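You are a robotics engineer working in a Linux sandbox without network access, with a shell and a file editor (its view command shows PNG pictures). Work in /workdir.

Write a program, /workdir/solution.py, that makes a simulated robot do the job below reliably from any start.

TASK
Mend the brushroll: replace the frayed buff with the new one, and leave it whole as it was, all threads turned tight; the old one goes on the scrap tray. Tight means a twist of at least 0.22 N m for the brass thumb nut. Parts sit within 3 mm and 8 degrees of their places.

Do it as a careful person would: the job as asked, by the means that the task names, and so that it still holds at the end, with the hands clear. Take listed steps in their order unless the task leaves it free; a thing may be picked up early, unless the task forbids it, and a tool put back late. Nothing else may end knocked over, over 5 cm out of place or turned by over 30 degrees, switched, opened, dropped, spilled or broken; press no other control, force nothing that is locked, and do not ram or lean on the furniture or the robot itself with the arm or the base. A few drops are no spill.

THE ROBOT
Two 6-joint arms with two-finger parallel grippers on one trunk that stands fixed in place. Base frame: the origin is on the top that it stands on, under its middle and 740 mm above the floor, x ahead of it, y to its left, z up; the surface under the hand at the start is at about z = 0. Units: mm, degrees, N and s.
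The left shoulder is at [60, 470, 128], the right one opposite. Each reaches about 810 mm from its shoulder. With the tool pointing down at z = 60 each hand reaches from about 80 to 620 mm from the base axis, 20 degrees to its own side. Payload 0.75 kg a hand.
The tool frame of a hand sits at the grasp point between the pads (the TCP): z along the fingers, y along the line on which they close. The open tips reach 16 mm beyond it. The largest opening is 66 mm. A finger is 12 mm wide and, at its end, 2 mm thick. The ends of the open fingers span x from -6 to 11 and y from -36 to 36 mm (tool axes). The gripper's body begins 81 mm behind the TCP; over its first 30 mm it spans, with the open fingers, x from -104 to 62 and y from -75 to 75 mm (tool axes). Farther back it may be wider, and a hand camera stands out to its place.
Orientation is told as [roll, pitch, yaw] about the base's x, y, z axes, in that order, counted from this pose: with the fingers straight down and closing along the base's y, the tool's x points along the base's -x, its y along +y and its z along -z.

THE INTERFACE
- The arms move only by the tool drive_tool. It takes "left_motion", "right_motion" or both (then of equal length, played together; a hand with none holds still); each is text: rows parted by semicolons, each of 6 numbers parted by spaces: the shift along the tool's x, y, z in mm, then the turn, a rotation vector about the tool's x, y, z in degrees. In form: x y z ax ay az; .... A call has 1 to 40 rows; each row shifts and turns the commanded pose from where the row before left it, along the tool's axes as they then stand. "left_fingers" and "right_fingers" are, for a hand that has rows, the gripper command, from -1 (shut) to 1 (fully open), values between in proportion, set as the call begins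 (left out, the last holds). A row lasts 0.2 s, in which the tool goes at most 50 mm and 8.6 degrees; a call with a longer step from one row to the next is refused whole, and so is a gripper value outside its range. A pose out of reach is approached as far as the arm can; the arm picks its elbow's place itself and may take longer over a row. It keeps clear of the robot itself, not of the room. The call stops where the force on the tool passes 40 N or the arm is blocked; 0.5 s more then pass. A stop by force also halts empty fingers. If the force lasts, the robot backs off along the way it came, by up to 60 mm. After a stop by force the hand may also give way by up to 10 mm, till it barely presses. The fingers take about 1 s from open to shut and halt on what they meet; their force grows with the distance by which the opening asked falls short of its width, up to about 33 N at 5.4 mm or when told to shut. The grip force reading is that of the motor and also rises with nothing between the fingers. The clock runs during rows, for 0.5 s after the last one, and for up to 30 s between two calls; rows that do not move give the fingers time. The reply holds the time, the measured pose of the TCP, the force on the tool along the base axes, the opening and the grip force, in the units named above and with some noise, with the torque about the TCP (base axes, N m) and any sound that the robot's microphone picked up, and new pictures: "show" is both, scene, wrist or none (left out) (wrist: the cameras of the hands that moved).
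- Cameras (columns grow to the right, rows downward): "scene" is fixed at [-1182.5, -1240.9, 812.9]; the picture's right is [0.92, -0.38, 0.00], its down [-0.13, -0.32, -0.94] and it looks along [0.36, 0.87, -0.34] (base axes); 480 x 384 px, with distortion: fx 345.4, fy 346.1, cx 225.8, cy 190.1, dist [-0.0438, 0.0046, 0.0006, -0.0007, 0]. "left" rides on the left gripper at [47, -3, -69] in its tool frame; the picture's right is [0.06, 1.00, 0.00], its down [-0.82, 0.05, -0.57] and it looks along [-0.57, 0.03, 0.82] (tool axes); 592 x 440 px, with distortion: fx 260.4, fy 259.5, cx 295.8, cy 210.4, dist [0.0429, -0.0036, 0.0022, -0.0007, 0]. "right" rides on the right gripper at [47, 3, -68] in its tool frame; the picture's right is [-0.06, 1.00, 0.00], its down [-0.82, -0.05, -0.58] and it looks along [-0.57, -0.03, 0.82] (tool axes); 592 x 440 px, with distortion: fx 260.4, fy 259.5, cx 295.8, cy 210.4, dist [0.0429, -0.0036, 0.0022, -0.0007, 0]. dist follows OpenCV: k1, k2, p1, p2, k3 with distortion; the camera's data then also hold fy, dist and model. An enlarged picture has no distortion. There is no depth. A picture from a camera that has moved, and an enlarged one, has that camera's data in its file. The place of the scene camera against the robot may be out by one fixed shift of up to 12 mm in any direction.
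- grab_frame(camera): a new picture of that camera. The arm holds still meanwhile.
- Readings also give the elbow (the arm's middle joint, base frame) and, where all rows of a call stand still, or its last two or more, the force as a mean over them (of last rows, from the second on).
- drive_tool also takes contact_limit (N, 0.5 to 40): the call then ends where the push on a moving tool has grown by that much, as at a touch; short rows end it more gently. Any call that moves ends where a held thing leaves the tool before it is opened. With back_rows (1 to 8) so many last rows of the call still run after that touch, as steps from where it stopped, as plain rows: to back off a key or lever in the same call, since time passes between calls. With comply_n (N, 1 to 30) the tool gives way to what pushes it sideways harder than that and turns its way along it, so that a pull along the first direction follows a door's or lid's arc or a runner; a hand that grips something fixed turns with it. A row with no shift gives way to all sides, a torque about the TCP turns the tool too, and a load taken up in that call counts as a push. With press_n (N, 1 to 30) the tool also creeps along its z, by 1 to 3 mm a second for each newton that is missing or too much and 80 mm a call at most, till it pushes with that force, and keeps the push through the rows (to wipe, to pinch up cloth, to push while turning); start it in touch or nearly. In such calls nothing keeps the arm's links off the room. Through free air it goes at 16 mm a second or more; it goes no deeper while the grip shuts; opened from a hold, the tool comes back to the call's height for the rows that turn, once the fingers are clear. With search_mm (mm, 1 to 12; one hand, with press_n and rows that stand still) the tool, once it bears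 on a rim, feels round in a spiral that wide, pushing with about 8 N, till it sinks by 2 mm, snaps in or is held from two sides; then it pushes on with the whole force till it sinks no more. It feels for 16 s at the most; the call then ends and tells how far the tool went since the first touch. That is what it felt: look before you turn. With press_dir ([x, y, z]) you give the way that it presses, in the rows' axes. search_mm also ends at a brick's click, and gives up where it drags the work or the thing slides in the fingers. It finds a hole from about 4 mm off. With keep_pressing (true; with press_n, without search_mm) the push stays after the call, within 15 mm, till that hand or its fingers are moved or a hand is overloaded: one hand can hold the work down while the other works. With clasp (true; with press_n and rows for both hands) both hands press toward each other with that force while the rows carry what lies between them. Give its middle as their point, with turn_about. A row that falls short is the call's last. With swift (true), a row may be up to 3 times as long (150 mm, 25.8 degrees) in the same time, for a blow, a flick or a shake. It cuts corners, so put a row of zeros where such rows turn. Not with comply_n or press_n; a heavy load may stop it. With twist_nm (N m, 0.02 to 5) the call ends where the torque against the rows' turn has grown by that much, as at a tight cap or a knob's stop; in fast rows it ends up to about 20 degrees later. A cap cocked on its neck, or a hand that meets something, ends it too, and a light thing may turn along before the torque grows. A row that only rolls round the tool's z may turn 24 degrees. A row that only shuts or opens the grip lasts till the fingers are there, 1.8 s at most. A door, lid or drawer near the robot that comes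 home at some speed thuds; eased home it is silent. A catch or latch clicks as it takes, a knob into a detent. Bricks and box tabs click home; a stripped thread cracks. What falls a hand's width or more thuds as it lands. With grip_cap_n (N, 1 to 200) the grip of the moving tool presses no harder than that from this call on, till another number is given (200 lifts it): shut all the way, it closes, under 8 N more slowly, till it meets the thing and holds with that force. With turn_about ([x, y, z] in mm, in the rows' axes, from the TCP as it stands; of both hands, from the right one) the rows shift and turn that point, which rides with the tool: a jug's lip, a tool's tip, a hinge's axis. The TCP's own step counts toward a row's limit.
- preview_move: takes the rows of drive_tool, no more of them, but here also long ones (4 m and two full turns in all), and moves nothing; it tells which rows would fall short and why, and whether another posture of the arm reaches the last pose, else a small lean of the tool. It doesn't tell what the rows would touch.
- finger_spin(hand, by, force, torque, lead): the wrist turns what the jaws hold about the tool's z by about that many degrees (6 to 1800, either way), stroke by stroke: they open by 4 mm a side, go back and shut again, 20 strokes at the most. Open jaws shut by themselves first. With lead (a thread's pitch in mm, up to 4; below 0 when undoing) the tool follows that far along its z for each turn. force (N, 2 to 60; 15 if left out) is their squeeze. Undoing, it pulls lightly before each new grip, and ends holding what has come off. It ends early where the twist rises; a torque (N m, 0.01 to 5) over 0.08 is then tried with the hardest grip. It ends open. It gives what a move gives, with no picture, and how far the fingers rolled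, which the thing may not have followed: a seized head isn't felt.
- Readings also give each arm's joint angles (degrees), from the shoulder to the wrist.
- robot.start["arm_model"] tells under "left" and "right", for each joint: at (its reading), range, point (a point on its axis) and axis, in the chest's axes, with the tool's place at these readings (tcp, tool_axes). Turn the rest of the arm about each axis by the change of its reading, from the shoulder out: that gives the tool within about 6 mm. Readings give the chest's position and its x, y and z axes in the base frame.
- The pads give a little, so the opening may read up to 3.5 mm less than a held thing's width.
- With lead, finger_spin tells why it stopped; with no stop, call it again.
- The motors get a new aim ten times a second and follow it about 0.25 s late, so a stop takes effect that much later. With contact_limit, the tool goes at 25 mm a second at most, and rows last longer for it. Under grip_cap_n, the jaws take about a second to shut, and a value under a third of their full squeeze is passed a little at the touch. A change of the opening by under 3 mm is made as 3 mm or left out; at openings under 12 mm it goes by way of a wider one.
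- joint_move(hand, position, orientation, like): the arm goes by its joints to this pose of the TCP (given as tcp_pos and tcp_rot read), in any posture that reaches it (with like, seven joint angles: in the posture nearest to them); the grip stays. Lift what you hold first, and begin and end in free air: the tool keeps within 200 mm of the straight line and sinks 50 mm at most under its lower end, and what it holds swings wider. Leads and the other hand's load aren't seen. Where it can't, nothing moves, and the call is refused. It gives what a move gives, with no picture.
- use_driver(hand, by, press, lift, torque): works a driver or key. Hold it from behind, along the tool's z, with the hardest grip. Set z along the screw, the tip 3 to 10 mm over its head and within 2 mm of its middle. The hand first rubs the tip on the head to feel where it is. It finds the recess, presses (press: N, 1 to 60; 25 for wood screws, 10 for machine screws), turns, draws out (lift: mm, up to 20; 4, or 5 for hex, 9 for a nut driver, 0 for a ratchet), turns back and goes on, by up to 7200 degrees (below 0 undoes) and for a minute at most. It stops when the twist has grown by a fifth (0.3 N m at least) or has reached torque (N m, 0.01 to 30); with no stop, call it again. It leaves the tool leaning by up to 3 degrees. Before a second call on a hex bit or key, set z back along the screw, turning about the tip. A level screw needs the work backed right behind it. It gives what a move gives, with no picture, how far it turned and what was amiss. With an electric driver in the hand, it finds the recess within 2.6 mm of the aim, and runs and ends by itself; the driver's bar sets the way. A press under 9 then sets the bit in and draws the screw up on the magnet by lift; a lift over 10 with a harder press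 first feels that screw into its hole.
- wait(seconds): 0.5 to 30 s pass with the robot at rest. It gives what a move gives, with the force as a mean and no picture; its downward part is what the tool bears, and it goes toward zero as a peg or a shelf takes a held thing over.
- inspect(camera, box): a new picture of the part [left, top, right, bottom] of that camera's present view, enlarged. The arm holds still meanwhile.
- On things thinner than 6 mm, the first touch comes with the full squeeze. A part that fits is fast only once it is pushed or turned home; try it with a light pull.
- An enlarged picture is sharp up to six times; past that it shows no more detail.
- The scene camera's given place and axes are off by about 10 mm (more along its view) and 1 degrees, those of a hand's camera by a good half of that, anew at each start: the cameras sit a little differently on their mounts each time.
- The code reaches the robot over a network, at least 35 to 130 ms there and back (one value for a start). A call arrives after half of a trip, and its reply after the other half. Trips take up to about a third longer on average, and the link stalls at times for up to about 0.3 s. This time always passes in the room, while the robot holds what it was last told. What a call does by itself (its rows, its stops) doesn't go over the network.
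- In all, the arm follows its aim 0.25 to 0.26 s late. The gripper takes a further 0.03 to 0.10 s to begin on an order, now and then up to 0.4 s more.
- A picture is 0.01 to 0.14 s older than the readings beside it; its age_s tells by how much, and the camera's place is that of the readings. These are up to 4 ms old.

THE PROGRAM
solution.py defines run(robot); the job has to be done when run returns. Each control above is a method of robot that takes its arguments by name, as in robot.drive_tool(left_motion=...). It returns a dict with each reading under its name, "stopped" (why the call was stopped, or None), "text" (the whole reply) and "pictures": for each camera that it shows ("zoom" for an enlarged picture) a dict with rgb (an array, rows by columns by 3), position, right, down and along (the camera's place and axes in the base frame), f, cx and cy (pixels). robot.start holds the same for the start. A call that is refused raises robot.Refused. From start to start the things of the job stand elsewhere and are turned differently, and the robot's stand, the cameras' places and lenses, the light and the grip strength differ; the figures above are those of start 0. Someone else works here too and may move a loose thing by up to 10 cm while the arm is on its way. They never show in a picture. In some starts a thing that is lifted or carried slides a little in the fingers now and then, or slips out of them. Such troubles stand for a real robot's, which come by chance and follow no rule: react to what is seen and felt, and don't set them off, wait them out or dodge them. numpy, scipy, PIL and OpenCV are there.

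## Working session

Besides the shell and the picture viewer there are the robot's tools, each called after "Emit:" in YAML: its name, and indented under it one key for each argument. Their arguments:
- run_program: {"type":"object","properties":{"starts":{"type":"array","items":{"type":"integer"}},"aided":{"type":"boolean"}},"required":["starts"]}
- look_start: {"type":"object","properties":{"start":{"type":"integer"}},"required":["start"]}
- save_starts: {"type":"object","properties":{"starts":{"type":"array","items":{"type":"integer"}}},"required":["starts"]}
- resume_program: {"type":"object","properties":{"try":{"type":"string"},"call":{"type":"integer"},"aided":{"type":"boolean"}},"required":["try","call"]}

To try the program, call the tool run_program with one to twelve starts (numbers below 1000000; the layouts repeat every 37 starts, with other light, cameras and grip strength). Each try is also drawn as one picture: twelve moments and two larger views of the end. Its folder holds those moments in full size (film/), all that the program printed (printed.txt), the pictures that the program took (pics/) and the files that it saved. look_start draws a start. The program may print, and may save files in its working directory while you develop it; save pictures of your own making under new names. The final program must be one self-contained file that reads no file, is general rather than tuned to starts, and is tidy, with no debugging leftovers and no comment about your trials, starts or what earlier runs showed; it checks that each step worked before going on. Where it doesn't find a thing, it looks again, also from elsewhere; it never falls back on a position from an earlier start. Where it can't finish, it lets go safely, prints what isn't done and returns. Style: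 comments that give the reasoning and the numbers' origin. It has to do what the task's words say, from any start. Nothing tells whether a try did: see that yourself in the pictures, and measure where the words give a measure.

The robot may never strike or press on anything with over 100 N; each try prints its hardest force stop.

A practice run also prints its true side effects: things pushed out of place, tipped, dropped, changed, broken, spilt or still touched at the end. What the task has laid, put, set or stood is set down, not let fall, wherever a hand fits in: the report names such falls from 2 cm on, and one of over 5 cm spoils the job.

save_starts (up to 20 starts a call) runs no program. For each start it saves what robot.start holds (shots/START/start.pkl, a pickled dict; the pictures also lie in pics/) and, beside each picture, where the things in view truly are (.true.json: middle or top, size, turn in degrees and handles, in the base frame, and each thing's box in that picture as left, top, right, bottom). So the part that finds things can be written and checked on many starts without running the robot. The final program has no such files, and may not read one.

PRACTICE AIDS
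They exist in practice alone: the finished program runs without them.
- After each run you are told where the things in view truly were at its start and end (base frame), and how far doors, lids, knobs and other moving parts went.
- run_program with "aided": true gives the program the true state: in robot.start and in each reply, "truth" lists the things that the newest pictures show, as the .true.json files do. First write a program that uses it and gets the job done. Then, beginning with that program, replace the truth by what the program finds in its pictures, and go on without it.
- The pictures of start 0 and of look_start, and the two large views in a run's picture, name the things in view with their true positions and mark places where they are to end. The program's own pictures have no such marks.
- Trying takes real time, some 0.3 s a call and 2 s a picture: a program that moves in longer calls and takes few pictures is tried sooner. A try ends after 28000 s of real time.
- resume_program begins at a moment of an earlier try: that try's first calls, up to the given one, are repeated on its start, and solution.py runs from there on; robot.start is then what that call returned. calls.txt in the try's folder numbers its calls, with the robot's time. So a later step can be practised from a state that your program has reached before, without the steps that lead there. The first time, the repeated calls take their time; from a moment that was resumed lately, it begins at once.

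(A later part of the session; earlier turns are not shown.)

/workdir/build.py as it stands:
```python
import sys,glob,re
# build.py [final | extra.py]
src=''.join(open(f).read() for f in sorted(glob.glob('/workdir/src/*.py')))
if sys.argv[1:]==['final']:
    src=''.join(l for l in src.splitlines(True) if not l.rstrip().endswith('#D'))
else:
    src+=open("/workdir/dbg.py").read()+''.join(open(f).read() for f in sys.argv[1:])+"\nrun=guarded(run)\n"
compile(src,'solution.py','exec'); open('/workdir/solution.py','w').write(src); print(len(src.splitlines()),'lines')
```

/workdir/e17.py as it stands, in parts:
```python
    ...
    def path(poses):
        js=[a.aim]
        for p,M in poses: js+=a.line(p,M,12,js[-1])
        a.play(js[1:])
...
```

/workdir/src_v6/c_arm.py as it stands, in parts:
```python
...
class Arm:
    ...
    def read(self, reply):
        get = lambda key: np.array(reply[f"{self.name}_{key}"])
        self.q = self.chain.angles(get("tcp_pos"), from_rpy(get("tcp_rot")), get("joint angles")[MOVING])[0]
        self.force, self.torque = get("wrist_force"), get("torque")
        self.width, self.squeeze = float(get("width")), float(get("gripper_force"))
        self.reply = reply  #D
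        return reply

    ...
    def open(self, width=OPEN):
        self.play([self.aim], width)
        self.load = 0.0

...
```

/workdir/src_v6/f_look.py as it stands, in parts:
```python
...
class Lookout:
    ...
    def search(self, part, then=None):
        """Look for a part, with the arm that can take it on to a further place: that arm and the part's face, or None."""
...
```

```bash
cd /workdir; ls runs/048_start205 runs/048_start205/pics | head -20; ls runs/048_start205/pics | wc -l; sed -n 300,312p runs/048_start205/calls.txt | cut -c1-260; df -h /workdir | tail -1
```

```text
runs/048_start205:
calls.txt
film
film.png
pics
printed.txt
solution.py

runs/048_start205/pics:
000_left.json
000_left.png
000_right.json
000_right.png
000_scene.json
000_scene.png
004_left.json
004_left.png
006_left.json
006_left.png
009_left.json
276
300 827.4 s drive_tool
301 828.4 s drive_tool
302 829.4 s drive_tool
303 830.4 s drive_tool
304 831.4 s drive_tool
305 835.0 s drive_tool
306 835.1 s inspect
307 836.4 s drive_tool
308 837.4 s drive_tool
309 838.4 s drive_tool
310 839.4 s drive_tool
311 840.4 s drive_tool
312 841.7 s drive_tool
/dev/vda        252G   27G   56G  33% /
```

```bash
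cd /workdir && ls runs/048_start205/pics/*.png | xargs -n1 basename | tr '\n' ' '; cat > mz.py <<'E'
import sys,glob,os,cv2,numpy as np
d,a,b=sys.argv[1],int(sys.argv[2]),int(sys.argv[3]); S=int(sys.argv[4]) if len(sys.argv)>4 else 200
fs=[f for f in sorted(glob.glob(f'runs/{d}/pics/*.png'),key=lambda f:int(os.path.basename(f).split('_')[0])) if a<=int(os.path.basename(f).split('_')[0])<=b]
ims=[]
for f in fs:
    im=cv2.resize(cv2.imread(f),(S,S),interpolation=cv2.INTER_AREA); cv2.putText(im,os.path.basename(f)[:-4],(3,14),0,0.5,(0,255,255),1); ims.append(im)
n=1400//S
ims+=[np.zeros_like(ims[0])]*(-len(ims)%n)
cv2.imwrite('m1.png',np.vstack([np.hstack(ims[i:i+n]) for i in range(0,len(ims),n)])); print(len(fs))
E
python mz.py 048_start205 340 660
```

```text
000_left.png 000_right.png 000_scene.png 004_left.png 006_left.png 009_left.png 011_left.png 014_left.png 016_left.png 019_left.png 022_left.png 026_right.png 029_right.png 031_right.png 034_right.png 036_right.png 039_right.png 041_right.png 044_right.png 047_zoom.png 049_zoom.png 053_zoom.png 056_zoom.png 060_right.png 062_right.png 065_right.png 067_zoom.png 104_right.png 107_right.png 109_right.png 111_zoom.png 114_zoom.png 116_zoom.png 118_zoom.png 120_zoom.png 122_zoom.png 125_zoom.png 156_right.png 159_right.png 161_right.png 163_zoom.png 165_zoom.png 167_zoom.png 169_zoom.png 172_zoom.png 174_zoom.png 176_zoom.png 199_right.png 201_right.png 203_right.png 207_zoom.png 209_left.png 211_left.png 213_left.png 215_left.png 217_left.png 219_left.png 221_left.png 224_left.png 227_right.png 229_right.png 231_right.png 233_right.png 235_right.png 237_right.png 239_right.png 242_right.png 245_zoom.png 249_zoom.png 304_zoom.png 322_zoom.png 333_zoom.png 351_zoom.png 365_zoom.png 389_zoom.png 403_zoom.png 432_zoom.png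 443_zoom.png 445_right.png 447_right.png 449_right.png 453_zoom.png 460_zoom.png 468_zoom.png 469_zoom.png 495_zoom.png 503_zoom.png 505_zoom.png 507_zoom.png 509_zoom.png 511_zoom.png 513_zoom.png 515_zoom.png 517_zoom.png 521_zoom.png 542_zoom.png 555_zoom.png 572_zoom.png 573_zoom.png 574_zoom.png 579_zoom.png 581_zoom.png 583_zoom.png 585_zoom.png 587_zoom.png 589_zoom.png 591_zoom.png 593_zoom.png 595_zoom.png 624_zoom.png 625_zoom.png 640_zoom.png 647_zoom.png 669_zoom.png 688_zoom.png 707_zoom.png 732_zoom.png 734_zoom.png 735_zoom.png 763_zoom.png 765_zoom.png 772_zoom.png 780_zoom.png 781_zoom.png 804_zoom.png 806_zoom.png 813_zoom.png 822_zoom.png 823_zoom.png 844_zoom.png 846_zoom.png 854_zoom.png 863_zoom.png 864_zoom.png 878_zoom.png 882_zoom.png 883_zoom.png 948_zoom.png 41
```

View /workdir/m1.png

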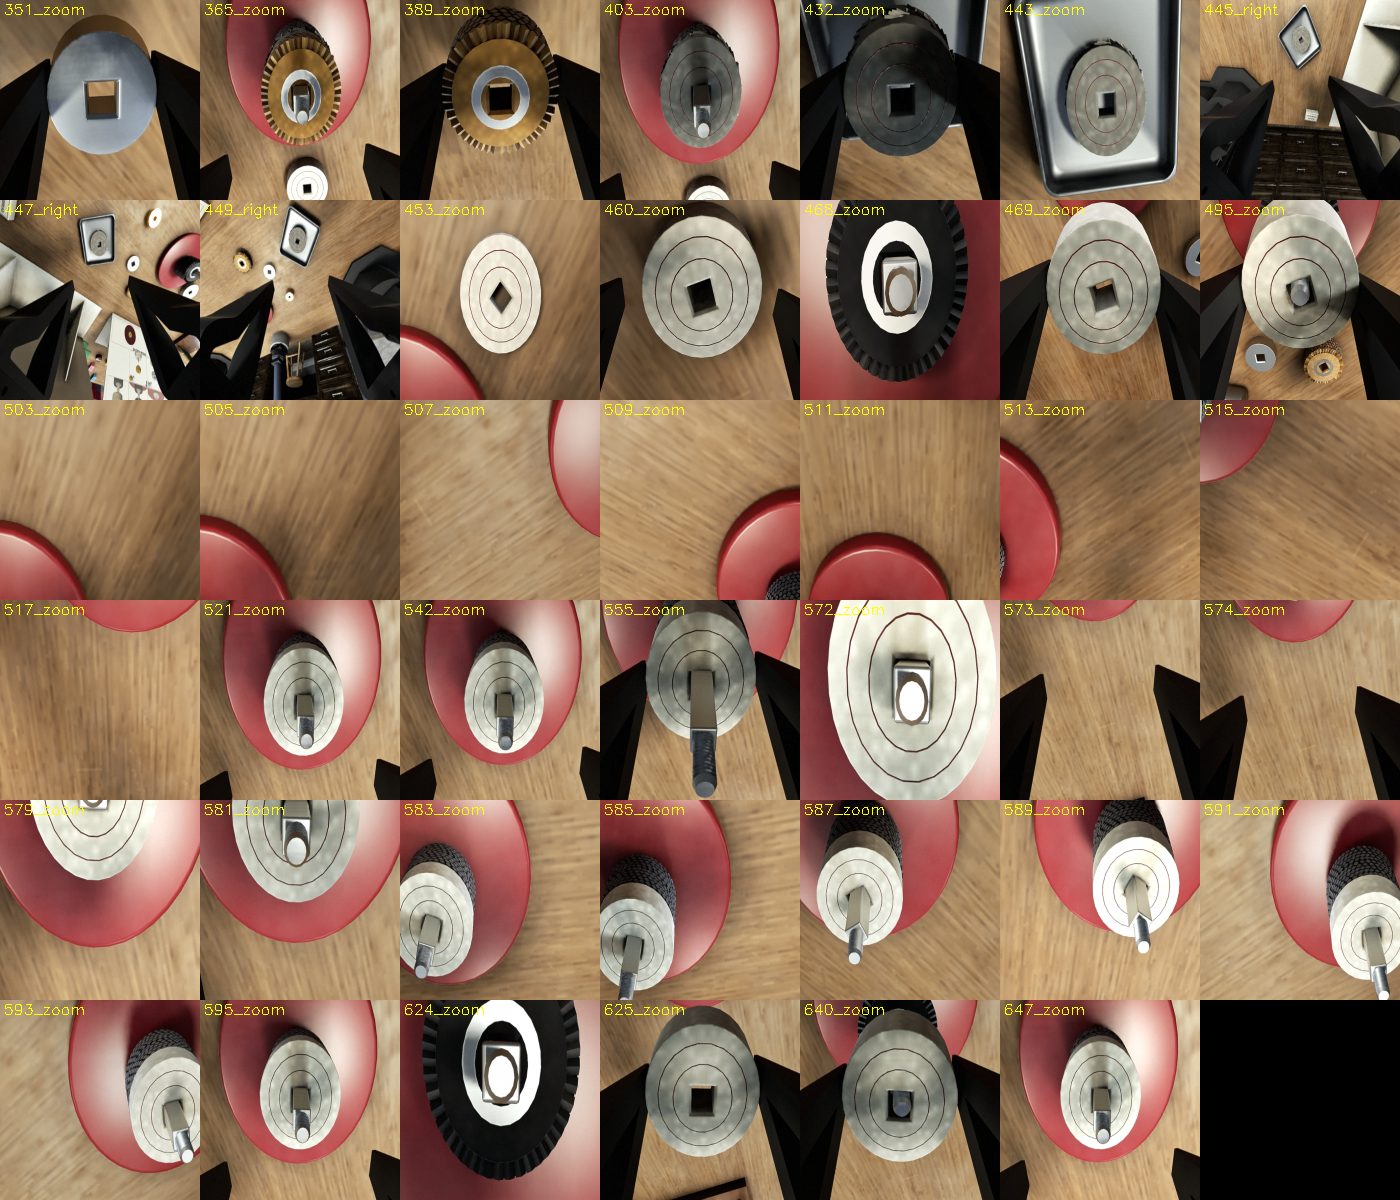

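```bash
cd /workdir && python mz.py 048_start203 46 1200 175; awk '{print $1,$2,$4}' runs/048_start203/calls.txt | grep -v drive_tool | awk '{printf "%s@%s ",$1,$2}'
```

```text
92
3@5.6 5@8.0 7@10.6 9@13.8 11@17.4 13@21.1 15@25.3 17@31.1 20@38.9 22@41.4 24@43.8 26@47.0 28@50.6 30@54.2 32@58.5 34@64.3 37@92.5 39@93.7 41@97.8 93@203.3 108@224.2 119@237.8 133@253.1 148@268.7 166@289.6 178@303.6 198@326.8 210@346.3 234@373.5 235@373.9 242@383.2 244@385.2 246@391.3 248@394.5 250@398.1 252@402.9 254@406.3 256@409.5 258@427.1 284@457.3 298@470.9 300@475.9 302@480.8 304@485.6 307@495.8 312@503.9 321@515.2 322@515.4 354@557.0 356@560.0 363@568.4 371@579.8 372@580.1 403@617.1 405@618.3 430@646.3 431@646.5 458@674.8 460@676.0 480@698.7 481@699.0 504@722.8 506@724.0 527@747.4 528@747.7 557@778.8 559@779.9 581@804.4 582@804.6 608@832.1 610@833.4 633@859.1 634@859.4 662@888.3 664@889.6 692@920.5 693@920.7 718@947.0 720@948.3 740@970.5 741@970.7 771@1002.6 773@1003.9 795@1028.5 796@1028.8 821@1054.7 823@1056.0 849@1085.9 850@1086.2 872@1109.6 874@1110.9 898@1137.5 899@1137.7 924@1164.1 926@1165.3 949@1190.4 950@1190.6 976@1217.2 979@1226.5 990@1240.3 999@1252.6 1000@1252.7 1021@1282.6 1023@1288.4 1036@1308.3 1045@1321.2 1046@1321.4 1123@1476.5 
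```

View /workdir/m1.png

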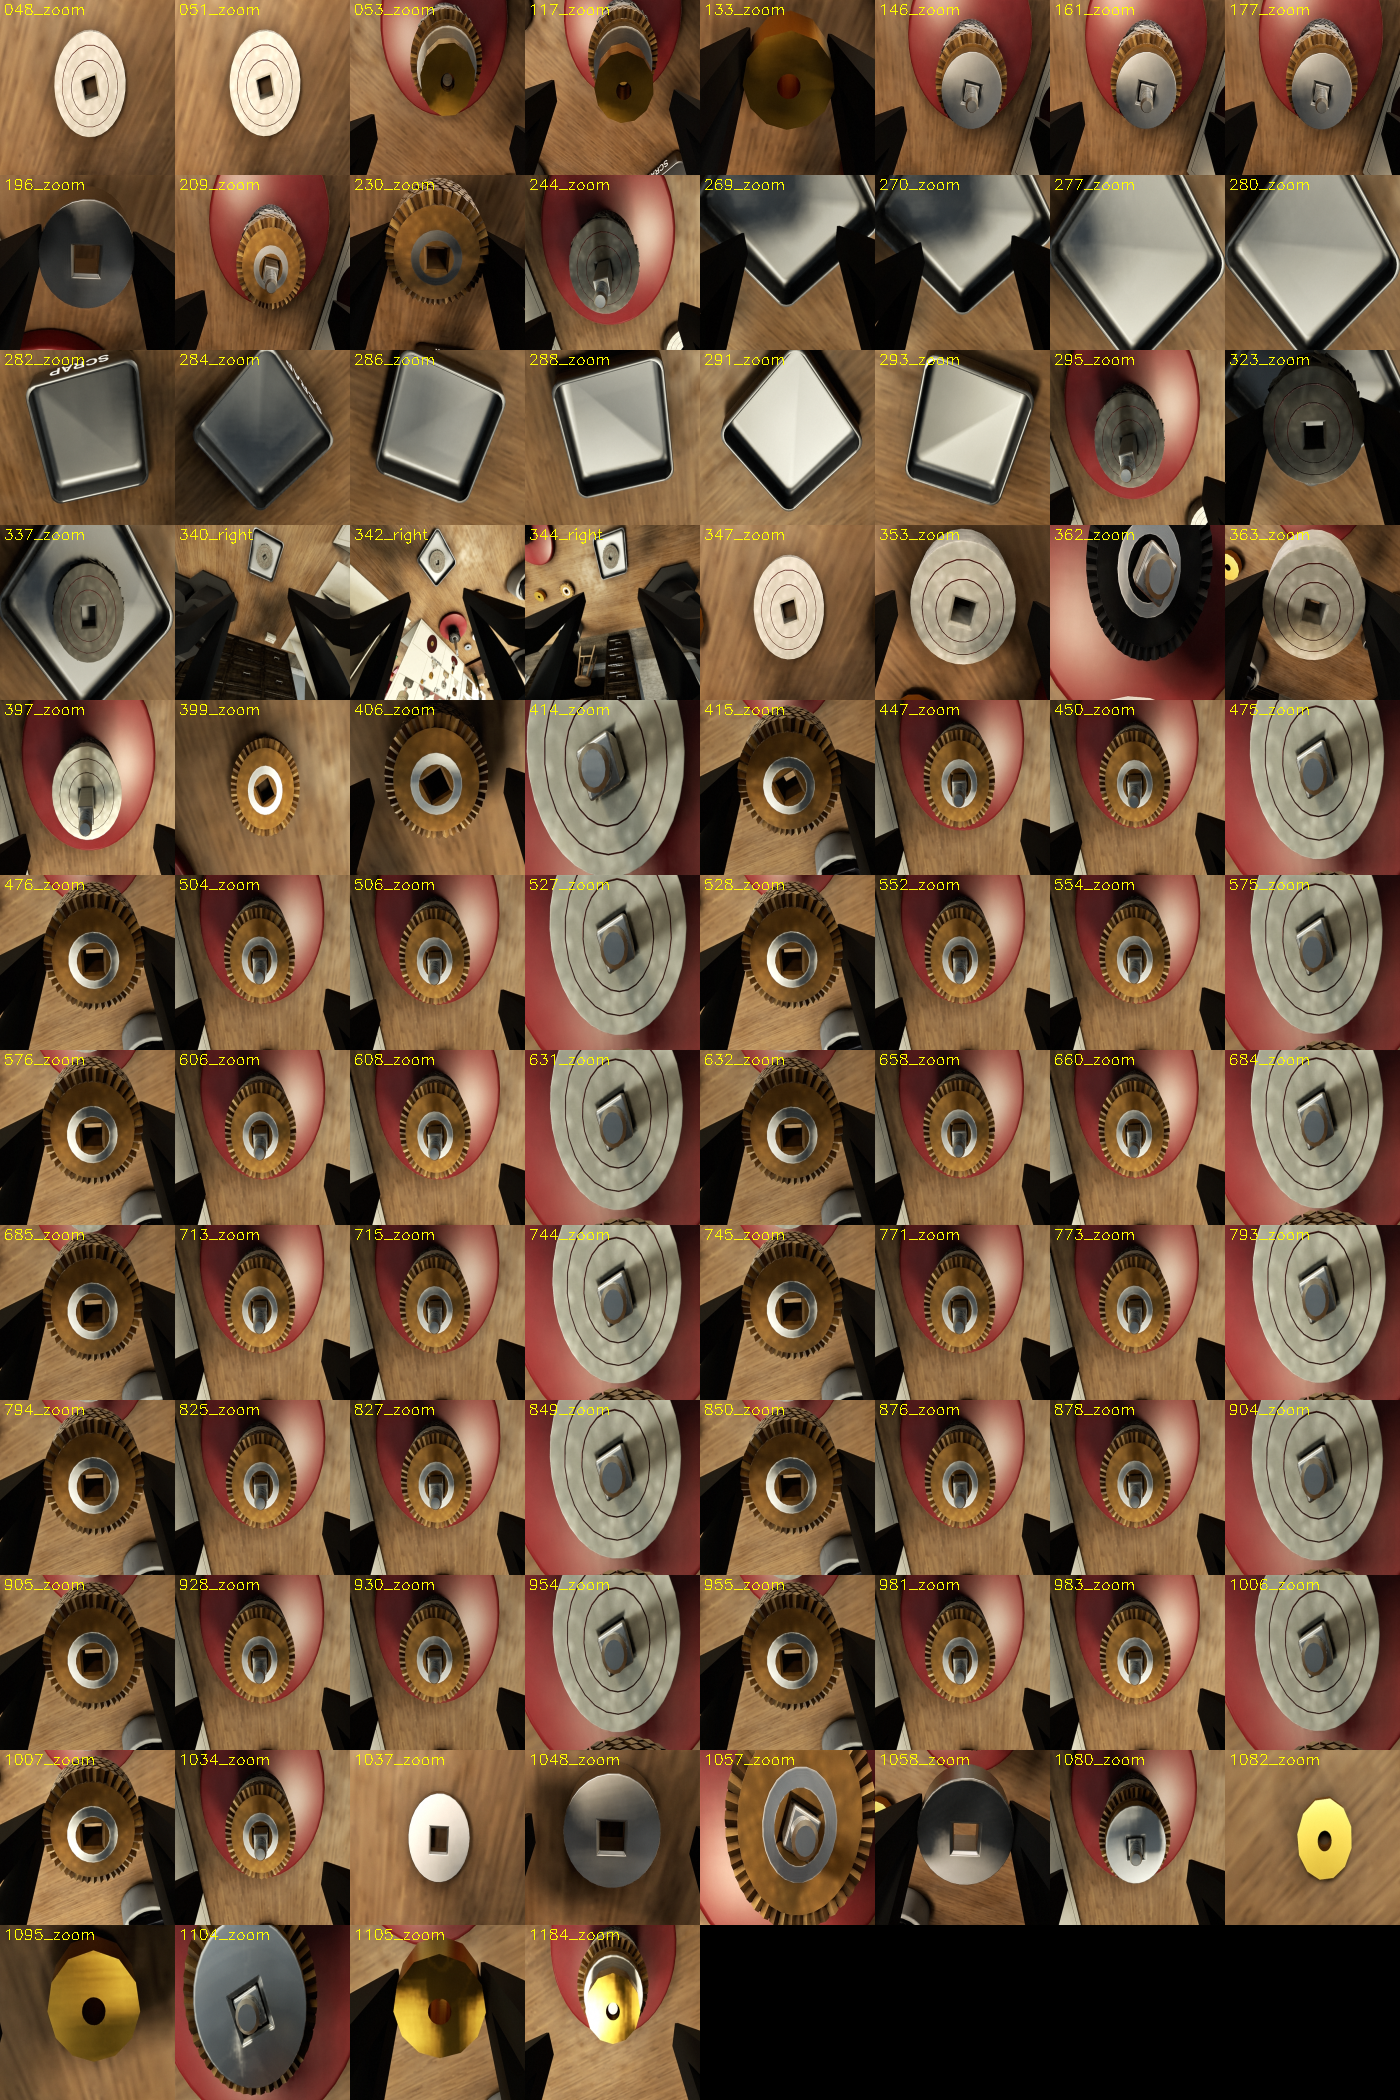

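```bash
cd /workdir && cat > hz.py <<'E'
import sys,re,glob,numpy as np
TOP={'thumb nut':134,'flange':115,'tan ring':103,'frayed buff':85,'new buff':85}
for d in sys.argv[1:]:
    out=[];arm='?';ls=open(d+'/log.txt').read().splitlines()
    for i,l in enumerate(ls):
        m=re.search(r'SEE sight v\d+ ([a-z ]+) \[([^]]*)\] n \[([^]]*)\] share (\S+)',l)
        if m and float(m[4])>0.7:
            z=float(m[2].split()[2]); n=np.array(m[3].split(),float)
            if z>60: out.append('%s%+.1f/%.0f'%(m[1].split()[-1][0] if 'new' not in m[1] else 'B',z-TOP[m[1]],np.degrees(np.hypot(*n[:2]))))
        m=re.search(r'^(put on|set down) ([a-z ]+) short (\S+)',l)
        if m: out.append('(%s%s)'%(m[1][0],m[3]))
    print(d[5:],' '.join(out[:22]))
E
python hz.py runs/047_* runs/040_* runs/042_*
```

```text
047_start1 n-0.5/1 n+7.6/1 (s2.2) f+0.8/1 (s2.7) r+1.7/1 (s2.9) b+0.8/1 (s1.1) (p37.0) (p-0.1) B+1.0/0 (p-0.2) r+1.2/0 (p0.7) f+0.8/1 n+0.3/1
047_start12 n+0.0/2 n+7.2/1 (s2.2) f-0.6/1 (s2.4) r+0.8/1 (s2.5) b+0.3/1 (s1.4) (s3.8) (p0.0) B+0.1/1 (p26.8) (p0.2) r+0.8/1 (p-0.1) f-0.7/0 n-0.5/2
047_start137 n-0.7/1 n+7.1/1 (s1.4) f-0.4/1 (s1.2) r+0.4/0 (s2.5) b+0.5/1 (s0.1) (s2.9) (p-1.9) B+0.2/0 (p26.4) (p-0.1) r+0.9/1 (p0.8) f-0.1/1 n+6.1/1 n+6.2/1 n+4.6/1 n+4.6/1 n-0.5/2
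047_start14 n-1.5/1 n+6.2/1 (s0.7) f-0.3/2 (s2.8) r+0.2/1 (s3.8) b-0.4/1 (s3.1) B-0.3/1 (p0.8) B-0.4/1 (p26.9) (p0.4) r+0.5/1 (p-0.2) f-0.1/2 n+8.9/1 n+8.9/1 n+9.0/1 n+7.3/1 n+7.2/1
047_start143 n+0.1/2 n+7.6/1 (s1.6) f+0.0/1 (s1.7) r+1.0/1 (s1.7) b+0.8/1 (s1.0) (s3.9) (p1.3) B+0.8/1 (p2.0) r+1.1/1 (p0.4) f+0.1/1 n+7.8/1 n+7.8/1 n+8.1/1 n+8.1/1 n-0.2/1 n+7.9/1
047_start26 n-0.6/1 n+6.8/1 (s1.6) f-0.4/1 (s1.6) r+0.6/0 (s2.2) b+0.1/1 (s1.3) (s1.2) (p-1.1) B+0.2/1 (p0.7) r+0.8/1 (p1.9) f+0.0/1 n-0.4/2
047_start3 n-1.2/0 n+6.5/1 (s2.2) f-0.1/1 (s2.3) r+0.8/1 (s3.5) b+0.0/1 (s0.4) (p1.4) B+0.3/0 (p0.3) r+1.1/1 (p8.6) (p1.2) f+0.2/1 n-1.1/0
047_start32 n+0.2/1 n+7.9/1 (s1.9) f+0.1/1 (s1.4) r+1.4/1 (s3.4) b+1.0/1 (s1.2) (s3.4) (p0.7) B+1.0/0 (p0.8) r+1.3/0 (p0.5) f+0.4/0 n-0.6/0 n+7.5/1 n+0.7/2
047_start59 n-0.2/1 n+7.8/1 (s1.8) f+0.1/0 (s1.7) r+1.2/0 (s2.8) b+0.8/1 (s0.8) (s3.0) (p0.8) B+0.9/1 (p1.3) r+1.3/1 (p-0.5) f+0.6/1 n+0.0/1
047_start63 n+0.3/1 n+7.6/1 (s1.5) f+0.0/0 (s1.5) r+1.2/1 (s3.0) b+0.6/1 (s2.5) (s0.6) B+0.6/1 (p42.2) (p0.2) B+0.5/1 (p27.9) (p1.5) r+1.2/0 (p-0.3) f+0.3/0 n-0.4/1 n+7.5/1 n-0.7/1
047_start67 n-0.9/0 n+7.1/1 (s1.9) f+0.1/1 (s2.3) r+0.6/1 (s2.4) b+0.3/1 (s2.6) (s3.0) (p-0.0) B+0.4/1 (p27.1) (p1.1) r+1.0/0 (p1.3) f+0.1/1 n-1.0/1
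047_start69 n-0.2/2 n+6.9/1 (s1.5) f-0.2/1 (s2.4) r+0.9/1 (s3.3) b+0.5/1 (s0.2) (s3.3) (p0.1) B+0.3/1 r+34.9/1 r+34.7/1 (p-0.4) r+0.8/1 (p-0.3) f-0.2/1 n+0.2/2
040_start0 n-0.5/1 n+6.6/1 (s1.5) f-0.1/1 (s1.7) r+0.7/1 (s4.1) b+0.6/1 (s3.3) (s3.0) (p0.9) B+0.4/1 (p1.5) r+0.9/0 (p0.3) f+0.1/1 n-1.2/0
040_start11 n-1.0/1 n+7.7/1 (s1.4) f+0.6/0 (s2.3) r+1.5/0 (s3.4) b+0.8/1 (s1.1) (s4.3) (p0.1) B+1.0/1 (p0.7) r+1.7/0 (p0.7) f+0.9/0 n-0.6/1
040_start2 n+0.5/1 n+8.1/1 (s2.4) f+0.8/0 (s2.8) r+1.6/0 (s2.4) b+1.0/1 (s0.3) (s3.4) (p1.0) B+1.2/1 (p3.4) r+1.9/0 (p2.3) f+0.8/0 n+0.5/2
040_start20 n+0.4/2 n+7.1/0 (s1.3) f+0.7/1 (s1.5) r+1.0/0 (s1.6) b+0.6/1 (s1.1) (p0.2) B+0.7/0 (p0.5) r+1.2/0 (p-0.4) f+0.1/1 n+0.1/2
040_start23 n-1.2/0 n+7.0/1 (s1.2) f+0.0/1 (s0.9) r+0.7/1 (s1.5) b+0.2/1 (s1.6) (s1.3) (p-0.3) B+0.3/1 (p27.1) (p0.4) r+0.7/0 (p-0.5) f+0.0/1 n-1.4/0
040_start24 n-0.3/0 n+7.5/0 (s1.3) f+0.2/1 (s1.7) r+1.3/0 (s2.7) b+1.2/1 b+1.3/1 b+1.4/1 (s1.4) (s22.5) (s1.2) (p1.3) B+1.4/0 (p1.2) r+1.7/1 (p0.4) f+0.9/0 n-0.2/1
040_start27 n+0.1/2 n+7.5/1 (s2.2) f+0.3/1 (s2.8) r+1.3/1 (s1.5) b+0.8/1 (s1.5) (s3.8) (p0.5) B+0.8/1 (p0.6) r+1.2/1 (p0.3) f+0.2/1 n+0.4/2
040_start29 n-0.6/1 n+6.9/0 (s2.0) f+0.3/1 (s2.9) r+1.5/0 (s3.0) b+0.8/1 (s3.6) (p-0.2) B+0.8/0 (p0.9) r+1.3/1 (p0.7) f+0.8/1 n-0.6/1
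040_start35 n-1.8/0 n+6.3/0 (s0.7) f-0.3/1 (s2.3) r+0.5/1 (s2.4) b-0.7/1 (s3.2) (p0.6) B-0.4/0 (p-0.1) r+0.2/1 (p-0.6) f-0.6/1 n-1.9/0
040_start80 n+0.0/3 n+8.0/1 (s2.0) f-0.4/1 (s2.5) r+1.2/1 (s2.3) b+0.7/1 (s1.3) (s3.0) (p1.4) B+0.8/1 (p0.8) r+1.2/1 (p0.8) f+0.3/1 n-0.2/2
040_start87 n-2.2/0 n+6.0/1 (s1.4) f-0.9/1 (s3.1) r+0.1/1 (s4.0) b+0.3/1 (s4.7) (p11.1) (p11.6) (p11.5) B-0.7/1 B-0.7/1 (p-0.6) B-0.5/1 (p0.9) r+0.0/1 (p0.1) f-0.6/1 n-2.2/0
040_start9 n-0.3/0 n+7.7/0 (s2.5) f+0.8/0 (s1.6) r+1.8/0 (s3.2) b+0.0/1 (s4.2) (p1.1) B+1.4/1 (p1.2) r+1.7/0 (p0.9) f+1.0/0 n+0.5/1
042_start100 n-0.2/2 n+7.1/1 (s1.7) f-0.2/1 (s1.8) r+1.1/1 (s3.2) b+0.8/1 (s1.2) (s21.4) (s1.2) (p41.4) (p37.3) (p2.5) B+0.5/1 (p26.7) (p0.8) r+0.9/0 (p1.5) f-0.1/0 n-0.1/1
042_start104 n-1.2/1 n+6.3/0 (s1.7) f-0.2/1 f+0.0/1 (s1.8) r+0.4/1 (s2.3) b-0.1/1 (s2.1) (s2.3) (p-0.0) B+0.0/0 (p26.8) (p-1.2) r+0.7/0 (p-0.6) f+0.0/1 n-1.3/0
042_start106 n-0.5/1 n+7.6/1 (s1.7) f+0.4/1 (s1.4) r+1.4/0 (s3.3) b+0.6/1 b+0.7/1 (s0.7) (s1.9) (p41.4) (p31.5) (p0.4) B+0.7/1 (p-0.1) r+1.3/1 (p0.4) f+0.5/1 n-1.1/0
042_start22 n-0.1/1 n+7.7/1 (s1.7) f+0.2/1 (s1.7) r+1.0/0 (s2.7) b+0.6/1 (s1.4) (s18.9) (s2.1) (p0.8) B+0.7/1 (p1.0) r+1.2/0 (p-0.0) f+0.4/0 n-1.2/1
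042_start26 
042_start30 n-0.7/1 n+6.9/1 (s1.7) f+0.0/1 (s2.2) r+0.9/1 (s1.1) b+0.1/1 (s0.7) (s3.6) (p0.3) B+0.7/1 (p28.0) (p21.9) (p0.4) r+0.9/1 (p0.8) f+0.1/1 n-2.0/1
042_start31 n-0.7/1 n+6.5/1 (s0.6) f-0.2/1 (s2.8) r+0.9/0 (s2.7) b+0.5/1 (s1.5) (s3.8) (p0.6) B+0.6/1 (p0.5) r+0.9/0 (p0.2) f+0.1/1 n-0.6/1
042_start32 
042_start96 n-0.1/1 n+7.3/0 (s1.5) f+0.1/0 (s1.8) r+1.1/1 (s2.7) b+0.6/1 (s1.0) (s0.2) (p38.4) (p31.8) (p9.8) B+0.5/1 (p0.6) B+0.5/0 (p1.5) r+1.2/0 (p0.4) f+0.3/1 n+5.5/1 n+5.5/1
```

```bash
cd /workdir && awk '{printf "%s%.0f ", ($4=="drive_tool"?"":"["$1 substr($4,1,1)"]"), $2-t; t=$2}' runs/048_start211/calls.txt | tail -c 1000; echo; for s in 202 210; do head -150 runs/048_start$s/calls.txt | awk '{printf "%s%.0f ", ($4=="drive_tool"?"":"["$1 substr($4,1,1)"]"), $2-t; t=$2}' | tail -c 330; echo; done
cat > e30.py <<'E'
STEPS=STEPS[:3]
E
python build.py e30.py
```

```text
1 1 1 1 1 1 1 1 1 1 1 1 1 1 1 1 1 3 [945i]0 3 [947i]0 2 1 1 2 1 2 1 2 [956i]0 2 [958i]0 2 [960i]0 6 [962i]0 3 [964i]0 3 [966i]0 4 [968i]0 3 [970i]0 3 [972i]0 13 [974i]0 3 [976i]0 6 [978g]0 5 [980g]0 5 [982g]0 5 [984i]0 4 1 1 2 [989i]0 1 1 1 1 2 1 1 4 [998i]0 [999i]0 3 1 1 2 1 2 1 2 1 2 1 1 1 1 1 1 1 1 1 1 1 1 1 1 1 1 1 1 1 1 1 3 [1032i]0 3 [1034i]0 2 1 1 2 1 2 1 2 [1043i]0 1 1 1 2 1 1 1 5 [1052i]0 [1053i]0 3 1 1 2 1 2 1 2 1 1 1 1 1 1 1 1 1 1 1 1 1 [1075i]0 3 [1077i]0 2 1 1 2 1 2 [1084i]0 1 1 1 2 1 1 1 4 [1093i]0 [1094i]0 3 1 1 2 1 2 1 2 1 2 1 2 1 1 1 1 1 1 1 2 1 1 1 1 1 1 1 3 1 7 1 3 1 7 1 3 1 9 1 3 1 4 1 1 1 1 1 1 1 1 2 1 1 2 1 1 2 1 1 1 1 1 1 1 1 1 1 1 1 1 1 1 1 1 1 1 1 1 1 6 1 2 1 1 1 1 1 1 1 2 [1185i]0 3 1 1 2 1 2 1 2 1 2 1 1 1 2 1 2 1 3 1 4 1 3 1 4 1 3 1 4 1 4 1 4 1 3 1 4 1 3 1 4 1 3 1 4 1 1 1 1 6 [1235i]0 3 1 1 2 1 1 1 2 1 1 1 4 [1248i]0 [1249i]0 3 1 1 2 1 2 1 2 1 2 1 1 1 1 1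 1 1 1 2 1 1 1 3 1 8 1 3 1 7 1 3 1 7 1 3 1 7 1 3 1 7 1 3 1 8 1 3 1 8 1 1 1 1 1 1 1 1 1 1 3 [1310i]0 1 5 1 
0 2 [22g]0 2 [24g]0 3 [26g]0 4 [28g]0 4 [30g]0 4 [32g]0 6 [34g]0 26 4 [37i]0 1 [39i]0 4 5 [42i]0 1 1 1 2 1 2 1 1 1 2 1 2 1 4 1 4 1 3 1 4 1 3 2 4 1 4 2 4 1 4 2 4 1 4 1 1 1 1 1 1 6 [84i]0 1 1 1 2 1 2 1 2 1 1 1 1 2 1 2 1 3 1 4 1 4 1 4 1 4 1 4 1 4 1 4 1 3 2 4 1 4 2 4 1 1 1 1 1 6 [130i]0 1 1 1 2 1 1 1 2 1 1 1 1 1 1 4 [146i]0 1 1 1 1 
0 2 [22g]0 3 [24g]0 3 [26g]0 4 [28g]0 4 [30g]0 4 [32g]0 6 [34g]0 26 4 [37i]0 1 [39i]0 4 4 [42i]0 1 1 1 2 1 2 1 1 1 1 2 1 2 1 3 6 4 1 4 6 4 1 3 1 1 1 1 1 1 1 6 [74i]0 1 1 1 2 1 1 1 1 2 1 2 1 3 2 4 1 4 1 4 1 4 1 4 1 3 2 4 1 3 2 4 1 3 1 4 1 4 1 4 1 3 1 4 1 1 1 1 6 [123i]0 1 1 1 2 1 2 1 2 1 1 1 1 2 1 1 1 1 4 [142i]0 1 1 1 1 1 1 1 1 
1593 lines
```

Emit:
run_program:
  starts: [202,203,210]
  aided: true

```text
start 202: the program ran to its end; ended at 284 s after 150 calls; force stops 0; side effects: none; picture: runs/049_start202/film.png
truly, at the start (base frame, mm): brushroll stand middle [165.0, -13.0, 65.0], turned -89.0 degrees; black bristle ring middle [165.0, -13.0, 40.0], turned -89.0 degrees; black bristle ring middle [165.0, -13.0, 58.0], turned -89.0 degrees; tan bristle ring middle [165.0, -13.0, 94.0], turned -89.0 degrees; clamping flange middle [165.0, -13.0, 109.0], turned -89.0 degrees; brass thumb nut middle [165.0, -13.0, 124.0], turned -89.0 degrees; frayed buff middle [165.0, -13.0, 76.0], turned -89.0 degrees; scrap tray middle [256.0, -266.0, 12.0], turned -179.0 degrees; forest cut-out middle [381.0, 366.0, 58.0], turned -89.0 degrees; fir cut-out middle [295.0, 394.0, 59.0], turned -89.0 degrees; forest scene leaflet middle [545.0, 570.0, 133.0], turned -89.0 degrees; flameless candle middle [392.0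, 536.0, 23.0], turned -89.0 degrees; slotted scene base middle [261.0, 563.0, 15.0], turned -89.0 degrees; gift box leaflet middle [567.0, -375.0, 133.0], turned 91.0 degrees; shortbread middle [374.0, -535.0, 10.0], turned -4.0 degrees; brushroll leaflet middle [541.0, 96.0, 133.0], turned -87.0 degrees
truly, at the end (base frame, mm): brushroll stand middle [165.0, -13.0, 65.0], turned -89.0 degrees; black bristle ring middle [165.0, -13.0, 40.0], turned -89.0 degrees; black bristle ring middle [165.0, -13.0, 58.0], turned -89.0 degrees; buff middle [254.0, 62.0, 9.0], turned -91.0 degrees; tan bristle ring middle [165.0, -13.0, 94.0], turned -89.0 degrees; clamping flange middle [149.0, -177.0, 6.0], turned -93.0 degrees; brass thumb nut middle [307.0, -97.0, 10.0], turned -79.0 degrees; frayed buff middle [165.0, -13.0, 76.0], turned -89.0 degrees; scrap tray middle [256.0, -266.0, 12.0], turned -179.0 degrees; fir cut-out middle [295.0, 394.0, 59.0], turned -89.0 degrees; forest cut-out middle [381.0, 366.0, 58.0], turned -89.0 degrees; slotted scene base middle [261.0, 563.0, 15.0], turned -89.0 degrees; shortbread middle [374.0, -535.0, 10.0], turned -4.0 degrees; flameless candle middle [392.0, 536.0, 23.0], turned -89.0 degrees; gift box leaflet middle [567.0, -375.0, 133.0], turned 91.0 degrees; forest scene leaflet middle [545.0, 570.0, 133.0], turned -89.0 degrees
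The brushroll has its new buff, the nut is tight, and the frayed buff is on the scrap tray.

start 203: the program ran to its end; ended at 276 s after 152 calls; force stops 0; side effects: none; picture: runs/049_start203/film.png
truly, at the start (base frame, mm): brushroll stand middle [312.0, -8.0, 65.0], turned -90.0 degrees; black bristle ring middle [312.0, -8.0, 40.0], turned -90.0 degrees; black bristle ring middle [312.0, -8.0, 58.0], turned -90.0 degrees; buff middle [232.0, 113.0, 9.0], turned -45.0 degrees; tan bristle ring middle [312.0, -8.0, 94.0], turned -90.0 degrees; clamping flange middle [312.0, -8.0, 109.0], turned -90.0 degrees; brass thumb nut middle [312.0, -8.0, 124.0], turned -90.0 degrees; frayed buff middle [312.0, -8.0, 76.0], turned -90.0 degrees; scrap tray middle [220.0, -248.0, 12.0], turned -177.0 degrees; brushroll leaflet middle [505.0, 70.0, 133.0], turned -88.0 degrees; moose cut-out middle [211.0, 339.0, 41.0], turned -89.0 degrees; forest cut-out middle [381.0, 365.0, 58.0], turned -89.0 degrees; fir cut-out middle [295.0, 393.0, 59.0], turned -89.0 degrees; gift box leaflet middle [569.0, -375.0, 133.0], turned 91.0 degrees
truly, at the end (base frame, mm): brushroll stand middle [312.0, -8.0, 65.0], turned -90.0 degrees; black bristle ring middle [312.0, -8.0, 40.0], turned -90.0 degrees; black bristle ring middle [312.0, -8.0, 58.0], turned -90.0 degrees; buff middle [232.0, 113.0, 9.0], turned -45.0 degrees; tan bristle ring middle [312.0, -8.0, 94.0], turned -90.0 degrees; clamping flange middle [310.0, 159.0, 6.0], turned -79.0 degrees; brass thumb nut middle [157.0, 64.0, 10.0], turned -44.0 degrees; frayed buff middle [312.0, -8.0, 76.0], turned -90.0 degrees; scrap tray middle [220.0, -248.0, 12.0], turned -177.0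 degrees; moose cut-out middle [211.0, 339.0, 41.0], turned -89.0 degrees; forest cut-out middle [381.0, 365.0, 58.0], turned -89.0 degrees; slotted scene base middle [261.0, 562.0, 15.0], turned -89.0 degrees; shortbread middle [377.0, -535.0, 10.0], turned -3.0 degrees; gift box leaflet middle [569.0, -375.0, 133.0], turned 91.0 degrees; forest scene leaflet middle [544.0, 570.0, 133.0], turned -89.0 degrees
The brushroll has its new buff, the nut is tight, and the frayed buff is on the scrap tray.

start 210: the program ran to its end; ended at 340 s after 187 calls; force stops 0; side effects: none; picture: runs/049_start210/film.png
truly, at the start (base frame, mm): brushroll stand middle [188.0, -37.0, 65.0], turned -99.0 degrees; black bristle ring middle [188.0, -37.0, 40.0], turned -99.0 degrees; black bristle ring middle [188.0, -37.0, 58.0], turned -99.0 degrees; buff middle [226.0, 80.0, 9.0], turned -58.0 degrees; tan bristle ring middle [188.0, -37.0, 94.0], turned -99.0 degrees; clamping flange middle [188.0, -37.0, 109.0], turned -99.0 degrees; brass thumb nut middle [188.0, -37.0, 124.0], turned -99.0 degrees; frayed buff middle [188.0, -37.0, 76.0], turned -99.0 degrees; scrap tray middle [86.0, -196.0, 12.0], turned -40.0 degrees; fir cut-out middle [328.0, 354.0, 59.0], turned -95.0 degrees; flameless candle middle [440.0, 484.0, 23.0], turned -95.0 degrees; forest scene leaflet middle [596.0, 500.0, 133.0], turned -95.0 degrees; forest cut-out middle [410.0, 316.0, 58.0], turned -95.0 degrees; slotted scene base middle [313.0, 526.0, 15.0], turned -95.0 degrees; gift box leaflet middle [510.0, -441.0, 133.0], turned 85.0 degrees; shortbread middle [300.0, -578.0, 10.0], turned -10.0 degrees
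truly, at the end (base frame, mm): brushroll stand middle [188.0, -37.0, 65.0], turned -99.0 degrees; black bristle ring middle [187.0, -37.0, 40.0], turned -99.0 degrees; black bristle ring middle [187.0, -37.0, 58.0], turned -99.0 degrees; buff middle [226.0, 80.0, 9.0], turned -58.0 degrees; tan bristle ring middle [187.0, -37.0, 94.0], turned -99.0 degrees; clamping flange middle [334.0, -115.0, 6.0], turned -91.0 degrees; brass thumb nut middle [274.0, -179.0, 10.0], turned -67.0 degrees; frayed buff middle [187.0, -37.0, 76.0], turned -99.0 degrees; scrap tray middle [86.0, -196.0, 12.0], turned -40.0 degrees; fir cut-out middle [328.0, 354.0, 59.0], turned -95.0 degrees; forest cut-out middle [410.0, 316.0, 58.0], turned -95.0 degrees; slotted scene base middle [313.0, 526.0, 15.0], turned -95.0 degrees; shortbread middle [300.0, -578.0, 10.0], turned -10.0 degrees; gift box leaflet middle [510.0, -441.0, 133.0], turned 85.0 degrees; forest scene leaflet middle [596.0, 500.0, 133.0], turned -95.0 degrees
Looking again: the thumb nut is not between the fingers.
The brushroll has its new buff, the nut is tight, and the frayed buff is on the scrap tray.
```

```bash
cd /workdir && python hz.py runs/049_*; grep -h -e '^calib' runs/049_*/log.txt; grep -e gripped -e 'SEE hand' -e regrip -e 'SEE sight' runs/049_start203/log.txt | cut -c1-150; for s in 210 202; do echo; grep -e gripped -e stroke -e regrip -e STOPPED -e MISHAP -e 'SEE sight' runs/049_start$s/log.txt | head -12 | cut -c1-170; done
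```

```text
049_start202 n-1.5/0 n+6.2/1 (s2.3) f+0.2/1 (s2.2)
049_start203 n+0.5/1 n+8.1/0 (s2.1) f+1.2/1 (s2.3)
049_start210 n-1.1/1 n+1.8/1 n+6.4/0 (s1.4) f+0.5/1 (s2.5)
calib 0.15988396258845922 4386 [-1.03 -0.44  0.42  2.51 -0.48  1.16 -3.6   0.11 -1.45 -0.42 -0.1  -0.06] [ 0.48 -0.31  0.48 -1.02 -1.38 -2.42  7.29  5.26 -6.28 -0.32  0.25 -0.25]
calib 0.1916415575996628 3458 [-1.11 -0.81  1.05  1.36  0.07 -2.85 -2.62 -0.45  8.75  0.36 -0.61  0.17] [-2.93 -1.36  1.   10.25 -2.27 -1.91 -0.82  0.79 -0.36  0.05  0.11 -0.13]
calib 0.2266397811916683 4256 [-0.66 -0.38  0.37  3.62 -2.35  1.7   0.17  2.62 -1.43 -0.09 -0.5  -0.16] [-1.26 -0.52  0.38  1.61  0.75  1.46  5.75 -1.88 -8.64 -0.67 -0.35  0.14]
  SEE sight v017 new buff [233.5 118.0 18.0] n [ 0.   -0.01  1.  ] share 0.97 score 0.97 y0 side -45.0
  SEE sight v018 new buff [233.5 118.0 18.0] n [ 0.   -0.01  1.  ] share 0.97 score 0.97 y0 side -44.7
  SEE sight v019 thumb nut [315.8 -5.0 134.5] n [-0.01  0.    1.  ] share 0.90 score 0.79 y1 side 39.5
gripped thumb nut c51 t=111 l [315.6 -4.4 136.4] [0.1 0.0 -81.8] F [2.3 -3.9 0.6] Tz 0.05 w 32.9 23.6 lag [0.3 -1.2 -0.4 0.1 0.1 0.0]  
  SEE sight v020 thumb nut [315.8 -4.8 142.1] n [-0. -0.  1.] share 0.98 score 0.63 y1 side -41.7
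gripped thumb nut c102 t=214 l [315.8 -3.5 143.9] [0.0 0.1 -81.6] F [0.1 -0.8 0.4] Tz 0.01 w 33.2 23.4 lag [0.2 -1.1 -0.1 0.1 -0.3 0.2]  
  SEE hand v021 thumb nut [-0.8 0.4 2.0] n [-0.  0. -1.] share 0.99 score 0.75 y1 side -10.6
  SEE sight v022 flange [316.3 -4.2 116.2] n [ 0.   -0.01  1.  ] share 0.99 score 0.91 y0 side 0.3
gripped flange c131 t=250 l [315.5 -4.3 124.5] [-0.1 -0.0 -91.8] F [-1.8 3.1 3.5] Tz -0.02 w 40.4 18.0 lag [0.3 0.6 -0.2 -0.0 -0.4 0.4]  
  SEE hand v023 flange [-0.3 0.4 8.5] n [ 0.01  0.   -1.  ] share 0.99 score 0.85 y0 side -1.9

  SEE sight v017 new buff [230.1 76.4 18.8] n [-0.   -0.01  1.  ] share 0.97 score 0.95 y0 side 31.3
  SEE sight v018 new buff [230.0 76.4 18.8] n [-0.   -0.01  1.  ] share 0.97 score 0.94 y0 side 31.3
  SEE sight v019 thumb nut [190.4 -38.1 132.9] n [ 0.   -0.01  1.  ] share 0.96 score 0.79 y1 side 14.5
gripped thumb nut c54 t=122 r [190.2 -39.1 133.7] [-0.1 0.7 73.1] F [0.4 -0.1 2.1] Tz -0.02 w 33.0 22.7 lag [-0.2 0.1 1.0 0.8 -0.7 -0.3]  
stroke c60 t=135 r [190.2 -38.9 133.5] [0.3 -0.4 -139.3] F [-0.4 1.5 7.0] Tz -0.1 w 33.0 21.9 lag [-0.1 0.1 0.8 0.7 -0.4 -1.0]  
stroke c64 t=145 r [189.7 -39.4 132.6] [0.4 -0.6 -139.2] F [0.7 -0.2 5.3] Tz -0.07 w 32.8 22.0 lag [-0.2 0.1 0.7 0.7 -0.4 -1.0]  
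regrip c67 t=151 r [190.4 -40.0 131.7] [-0.4 -0.8 -78.3] F [-0.7 -3.4 -0.6] Tz 0.06 w 40.0 21.8 lag [-0.1 -0.0 0.7 0.8 -0.5 0.0]  
MISHAP the thumb nut is not between the fingers
  SEE sight v020 thumb nut [190.1 -38.3 135.8] n [-0.   -0.01  1.  ] share 0.97 score 0.81 y1 side -17.7
gripped thumb nut c83 t=173 r [190.4 -38.8 139.6] [-0.1 -0.3 73.3] F [1.0 3.3 5.2] Tz -0.04 w 33.0 22.7 lag [-0.1 -0.1 1.1 0.8 -0.4 0.0]  
stroke c89 t=185 r [189.7 -39.6 139.6] [-0.2 0.2 -139.1] F [0.0 -0.2 6.2] Tz -0.14 w 33.0 22.2 lag [-0.1 -0.0 0.9 0.7 -0.4 -0.8]  
stroke c93 t=194 r [189.5 -39.5 139.5] [-0.2 0.2 -139.0] F [-0.1 0.0 4.3] Tz -0.07 w 33.0 22.3 lag [-0.2 -0.0 0.9 0.7 -0.4 -0.8]  

  SEE sight v017 new buff [256.0 61.1 18.1] n [ 0.   -0.01  1.  ] share 0.96 score 0.96 y0 side -0.2
  SEE sight v018 new buff [255.9 61.1 18.3] n [-0.   -0.01  1.  ] share 0.96 score 0.96 y0 side -0.5
  SEE sight v019 thumb nut [166.6 -13.5 132.5] n [-0.  0.  1.] share 0.93 score 0.79 y1 side -25.0
gripped thumb nut c53 t=121 r [167.0 -13.7 133.2] [-0.2 0.2 76.8] F [0.3 -0.3 0.3] Tz -0.02 w 32.2 22.8 lag [-0.4 0.6 0.2 1.0 -0.1 -0.4]  
stroke c59 t=134 r [166.2 -15.0 131.5] [0.4 -0.7 -131.6] F [-0.6 -1.1 5.4] Tz -0.07 w 32.2 22.1 lag [-0.4 0.4 0.2 0.8 -0.4 -0.9]  
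stroke c63 t=144 r [165.7 -15.5 131.8] [0.5 -0.9 -131.8] F [-1.7 -1.7 6.5] Tz -0.1 w 32.4 22.3 lag [-0.4 0.4 0.3 0.8 -0.7 -1.0]  
stroke c67 t=153 r [167.6 -13.6 131.3] [0.1 -0.3 -131.7] F [-1.7 1.4 1.7] Tz -0.09 w 32.2 22.2 lag [-0.2 0.4 0.1 0.8 0.2 -0.8]  
stroke c71 t=163 r [166.6 -14.5 132.3] [0.3 -0.5 -131.6] F [-1.1 0.4 6.0] Tz -0.08 w 32.2 22.2 lag [-0.4 0.5 0.2 0.9 -0.3 -0.8]  
stroke c75 t=173 r [166.5 -14.4 131.6] [0.2 -0.5 -131.5] F [-0.3 -0.8 2.3] Tz -0.09 w 30.6 21.6 lag [-0.3 0.5 0.1 0.8 -0.1 -0.7]  
stroke c79 t=182 r [166.3 -14.8 131.9] [0.4 -0.6 -131.8] F [-0.8 -2.9 5.4] Tz -0.07 w 30.4 22.2 lag [-0.4 0.4 0.2 0.9 -0.4 -1.1]  
stroke c83 t=192 r [167.1 -14.7 131.8] [0.3 -0.6 -132.0] F [-1.5 -1.4 1.4] Tz -0.09 w 30.1 22.1 lag [-0.3 0.4 0.2 0.8 -0.3 -1.1]  
stroke c87 t=202 r [166.1 -14.8 131.4] [0.5 -0.7 -131.8] F [-1.1 -2.0 1.6] Tz -0.03 w 30.1 22.5 lag [-0.4 0.3 0.3 0.9 -0.5 -1.2]  
```

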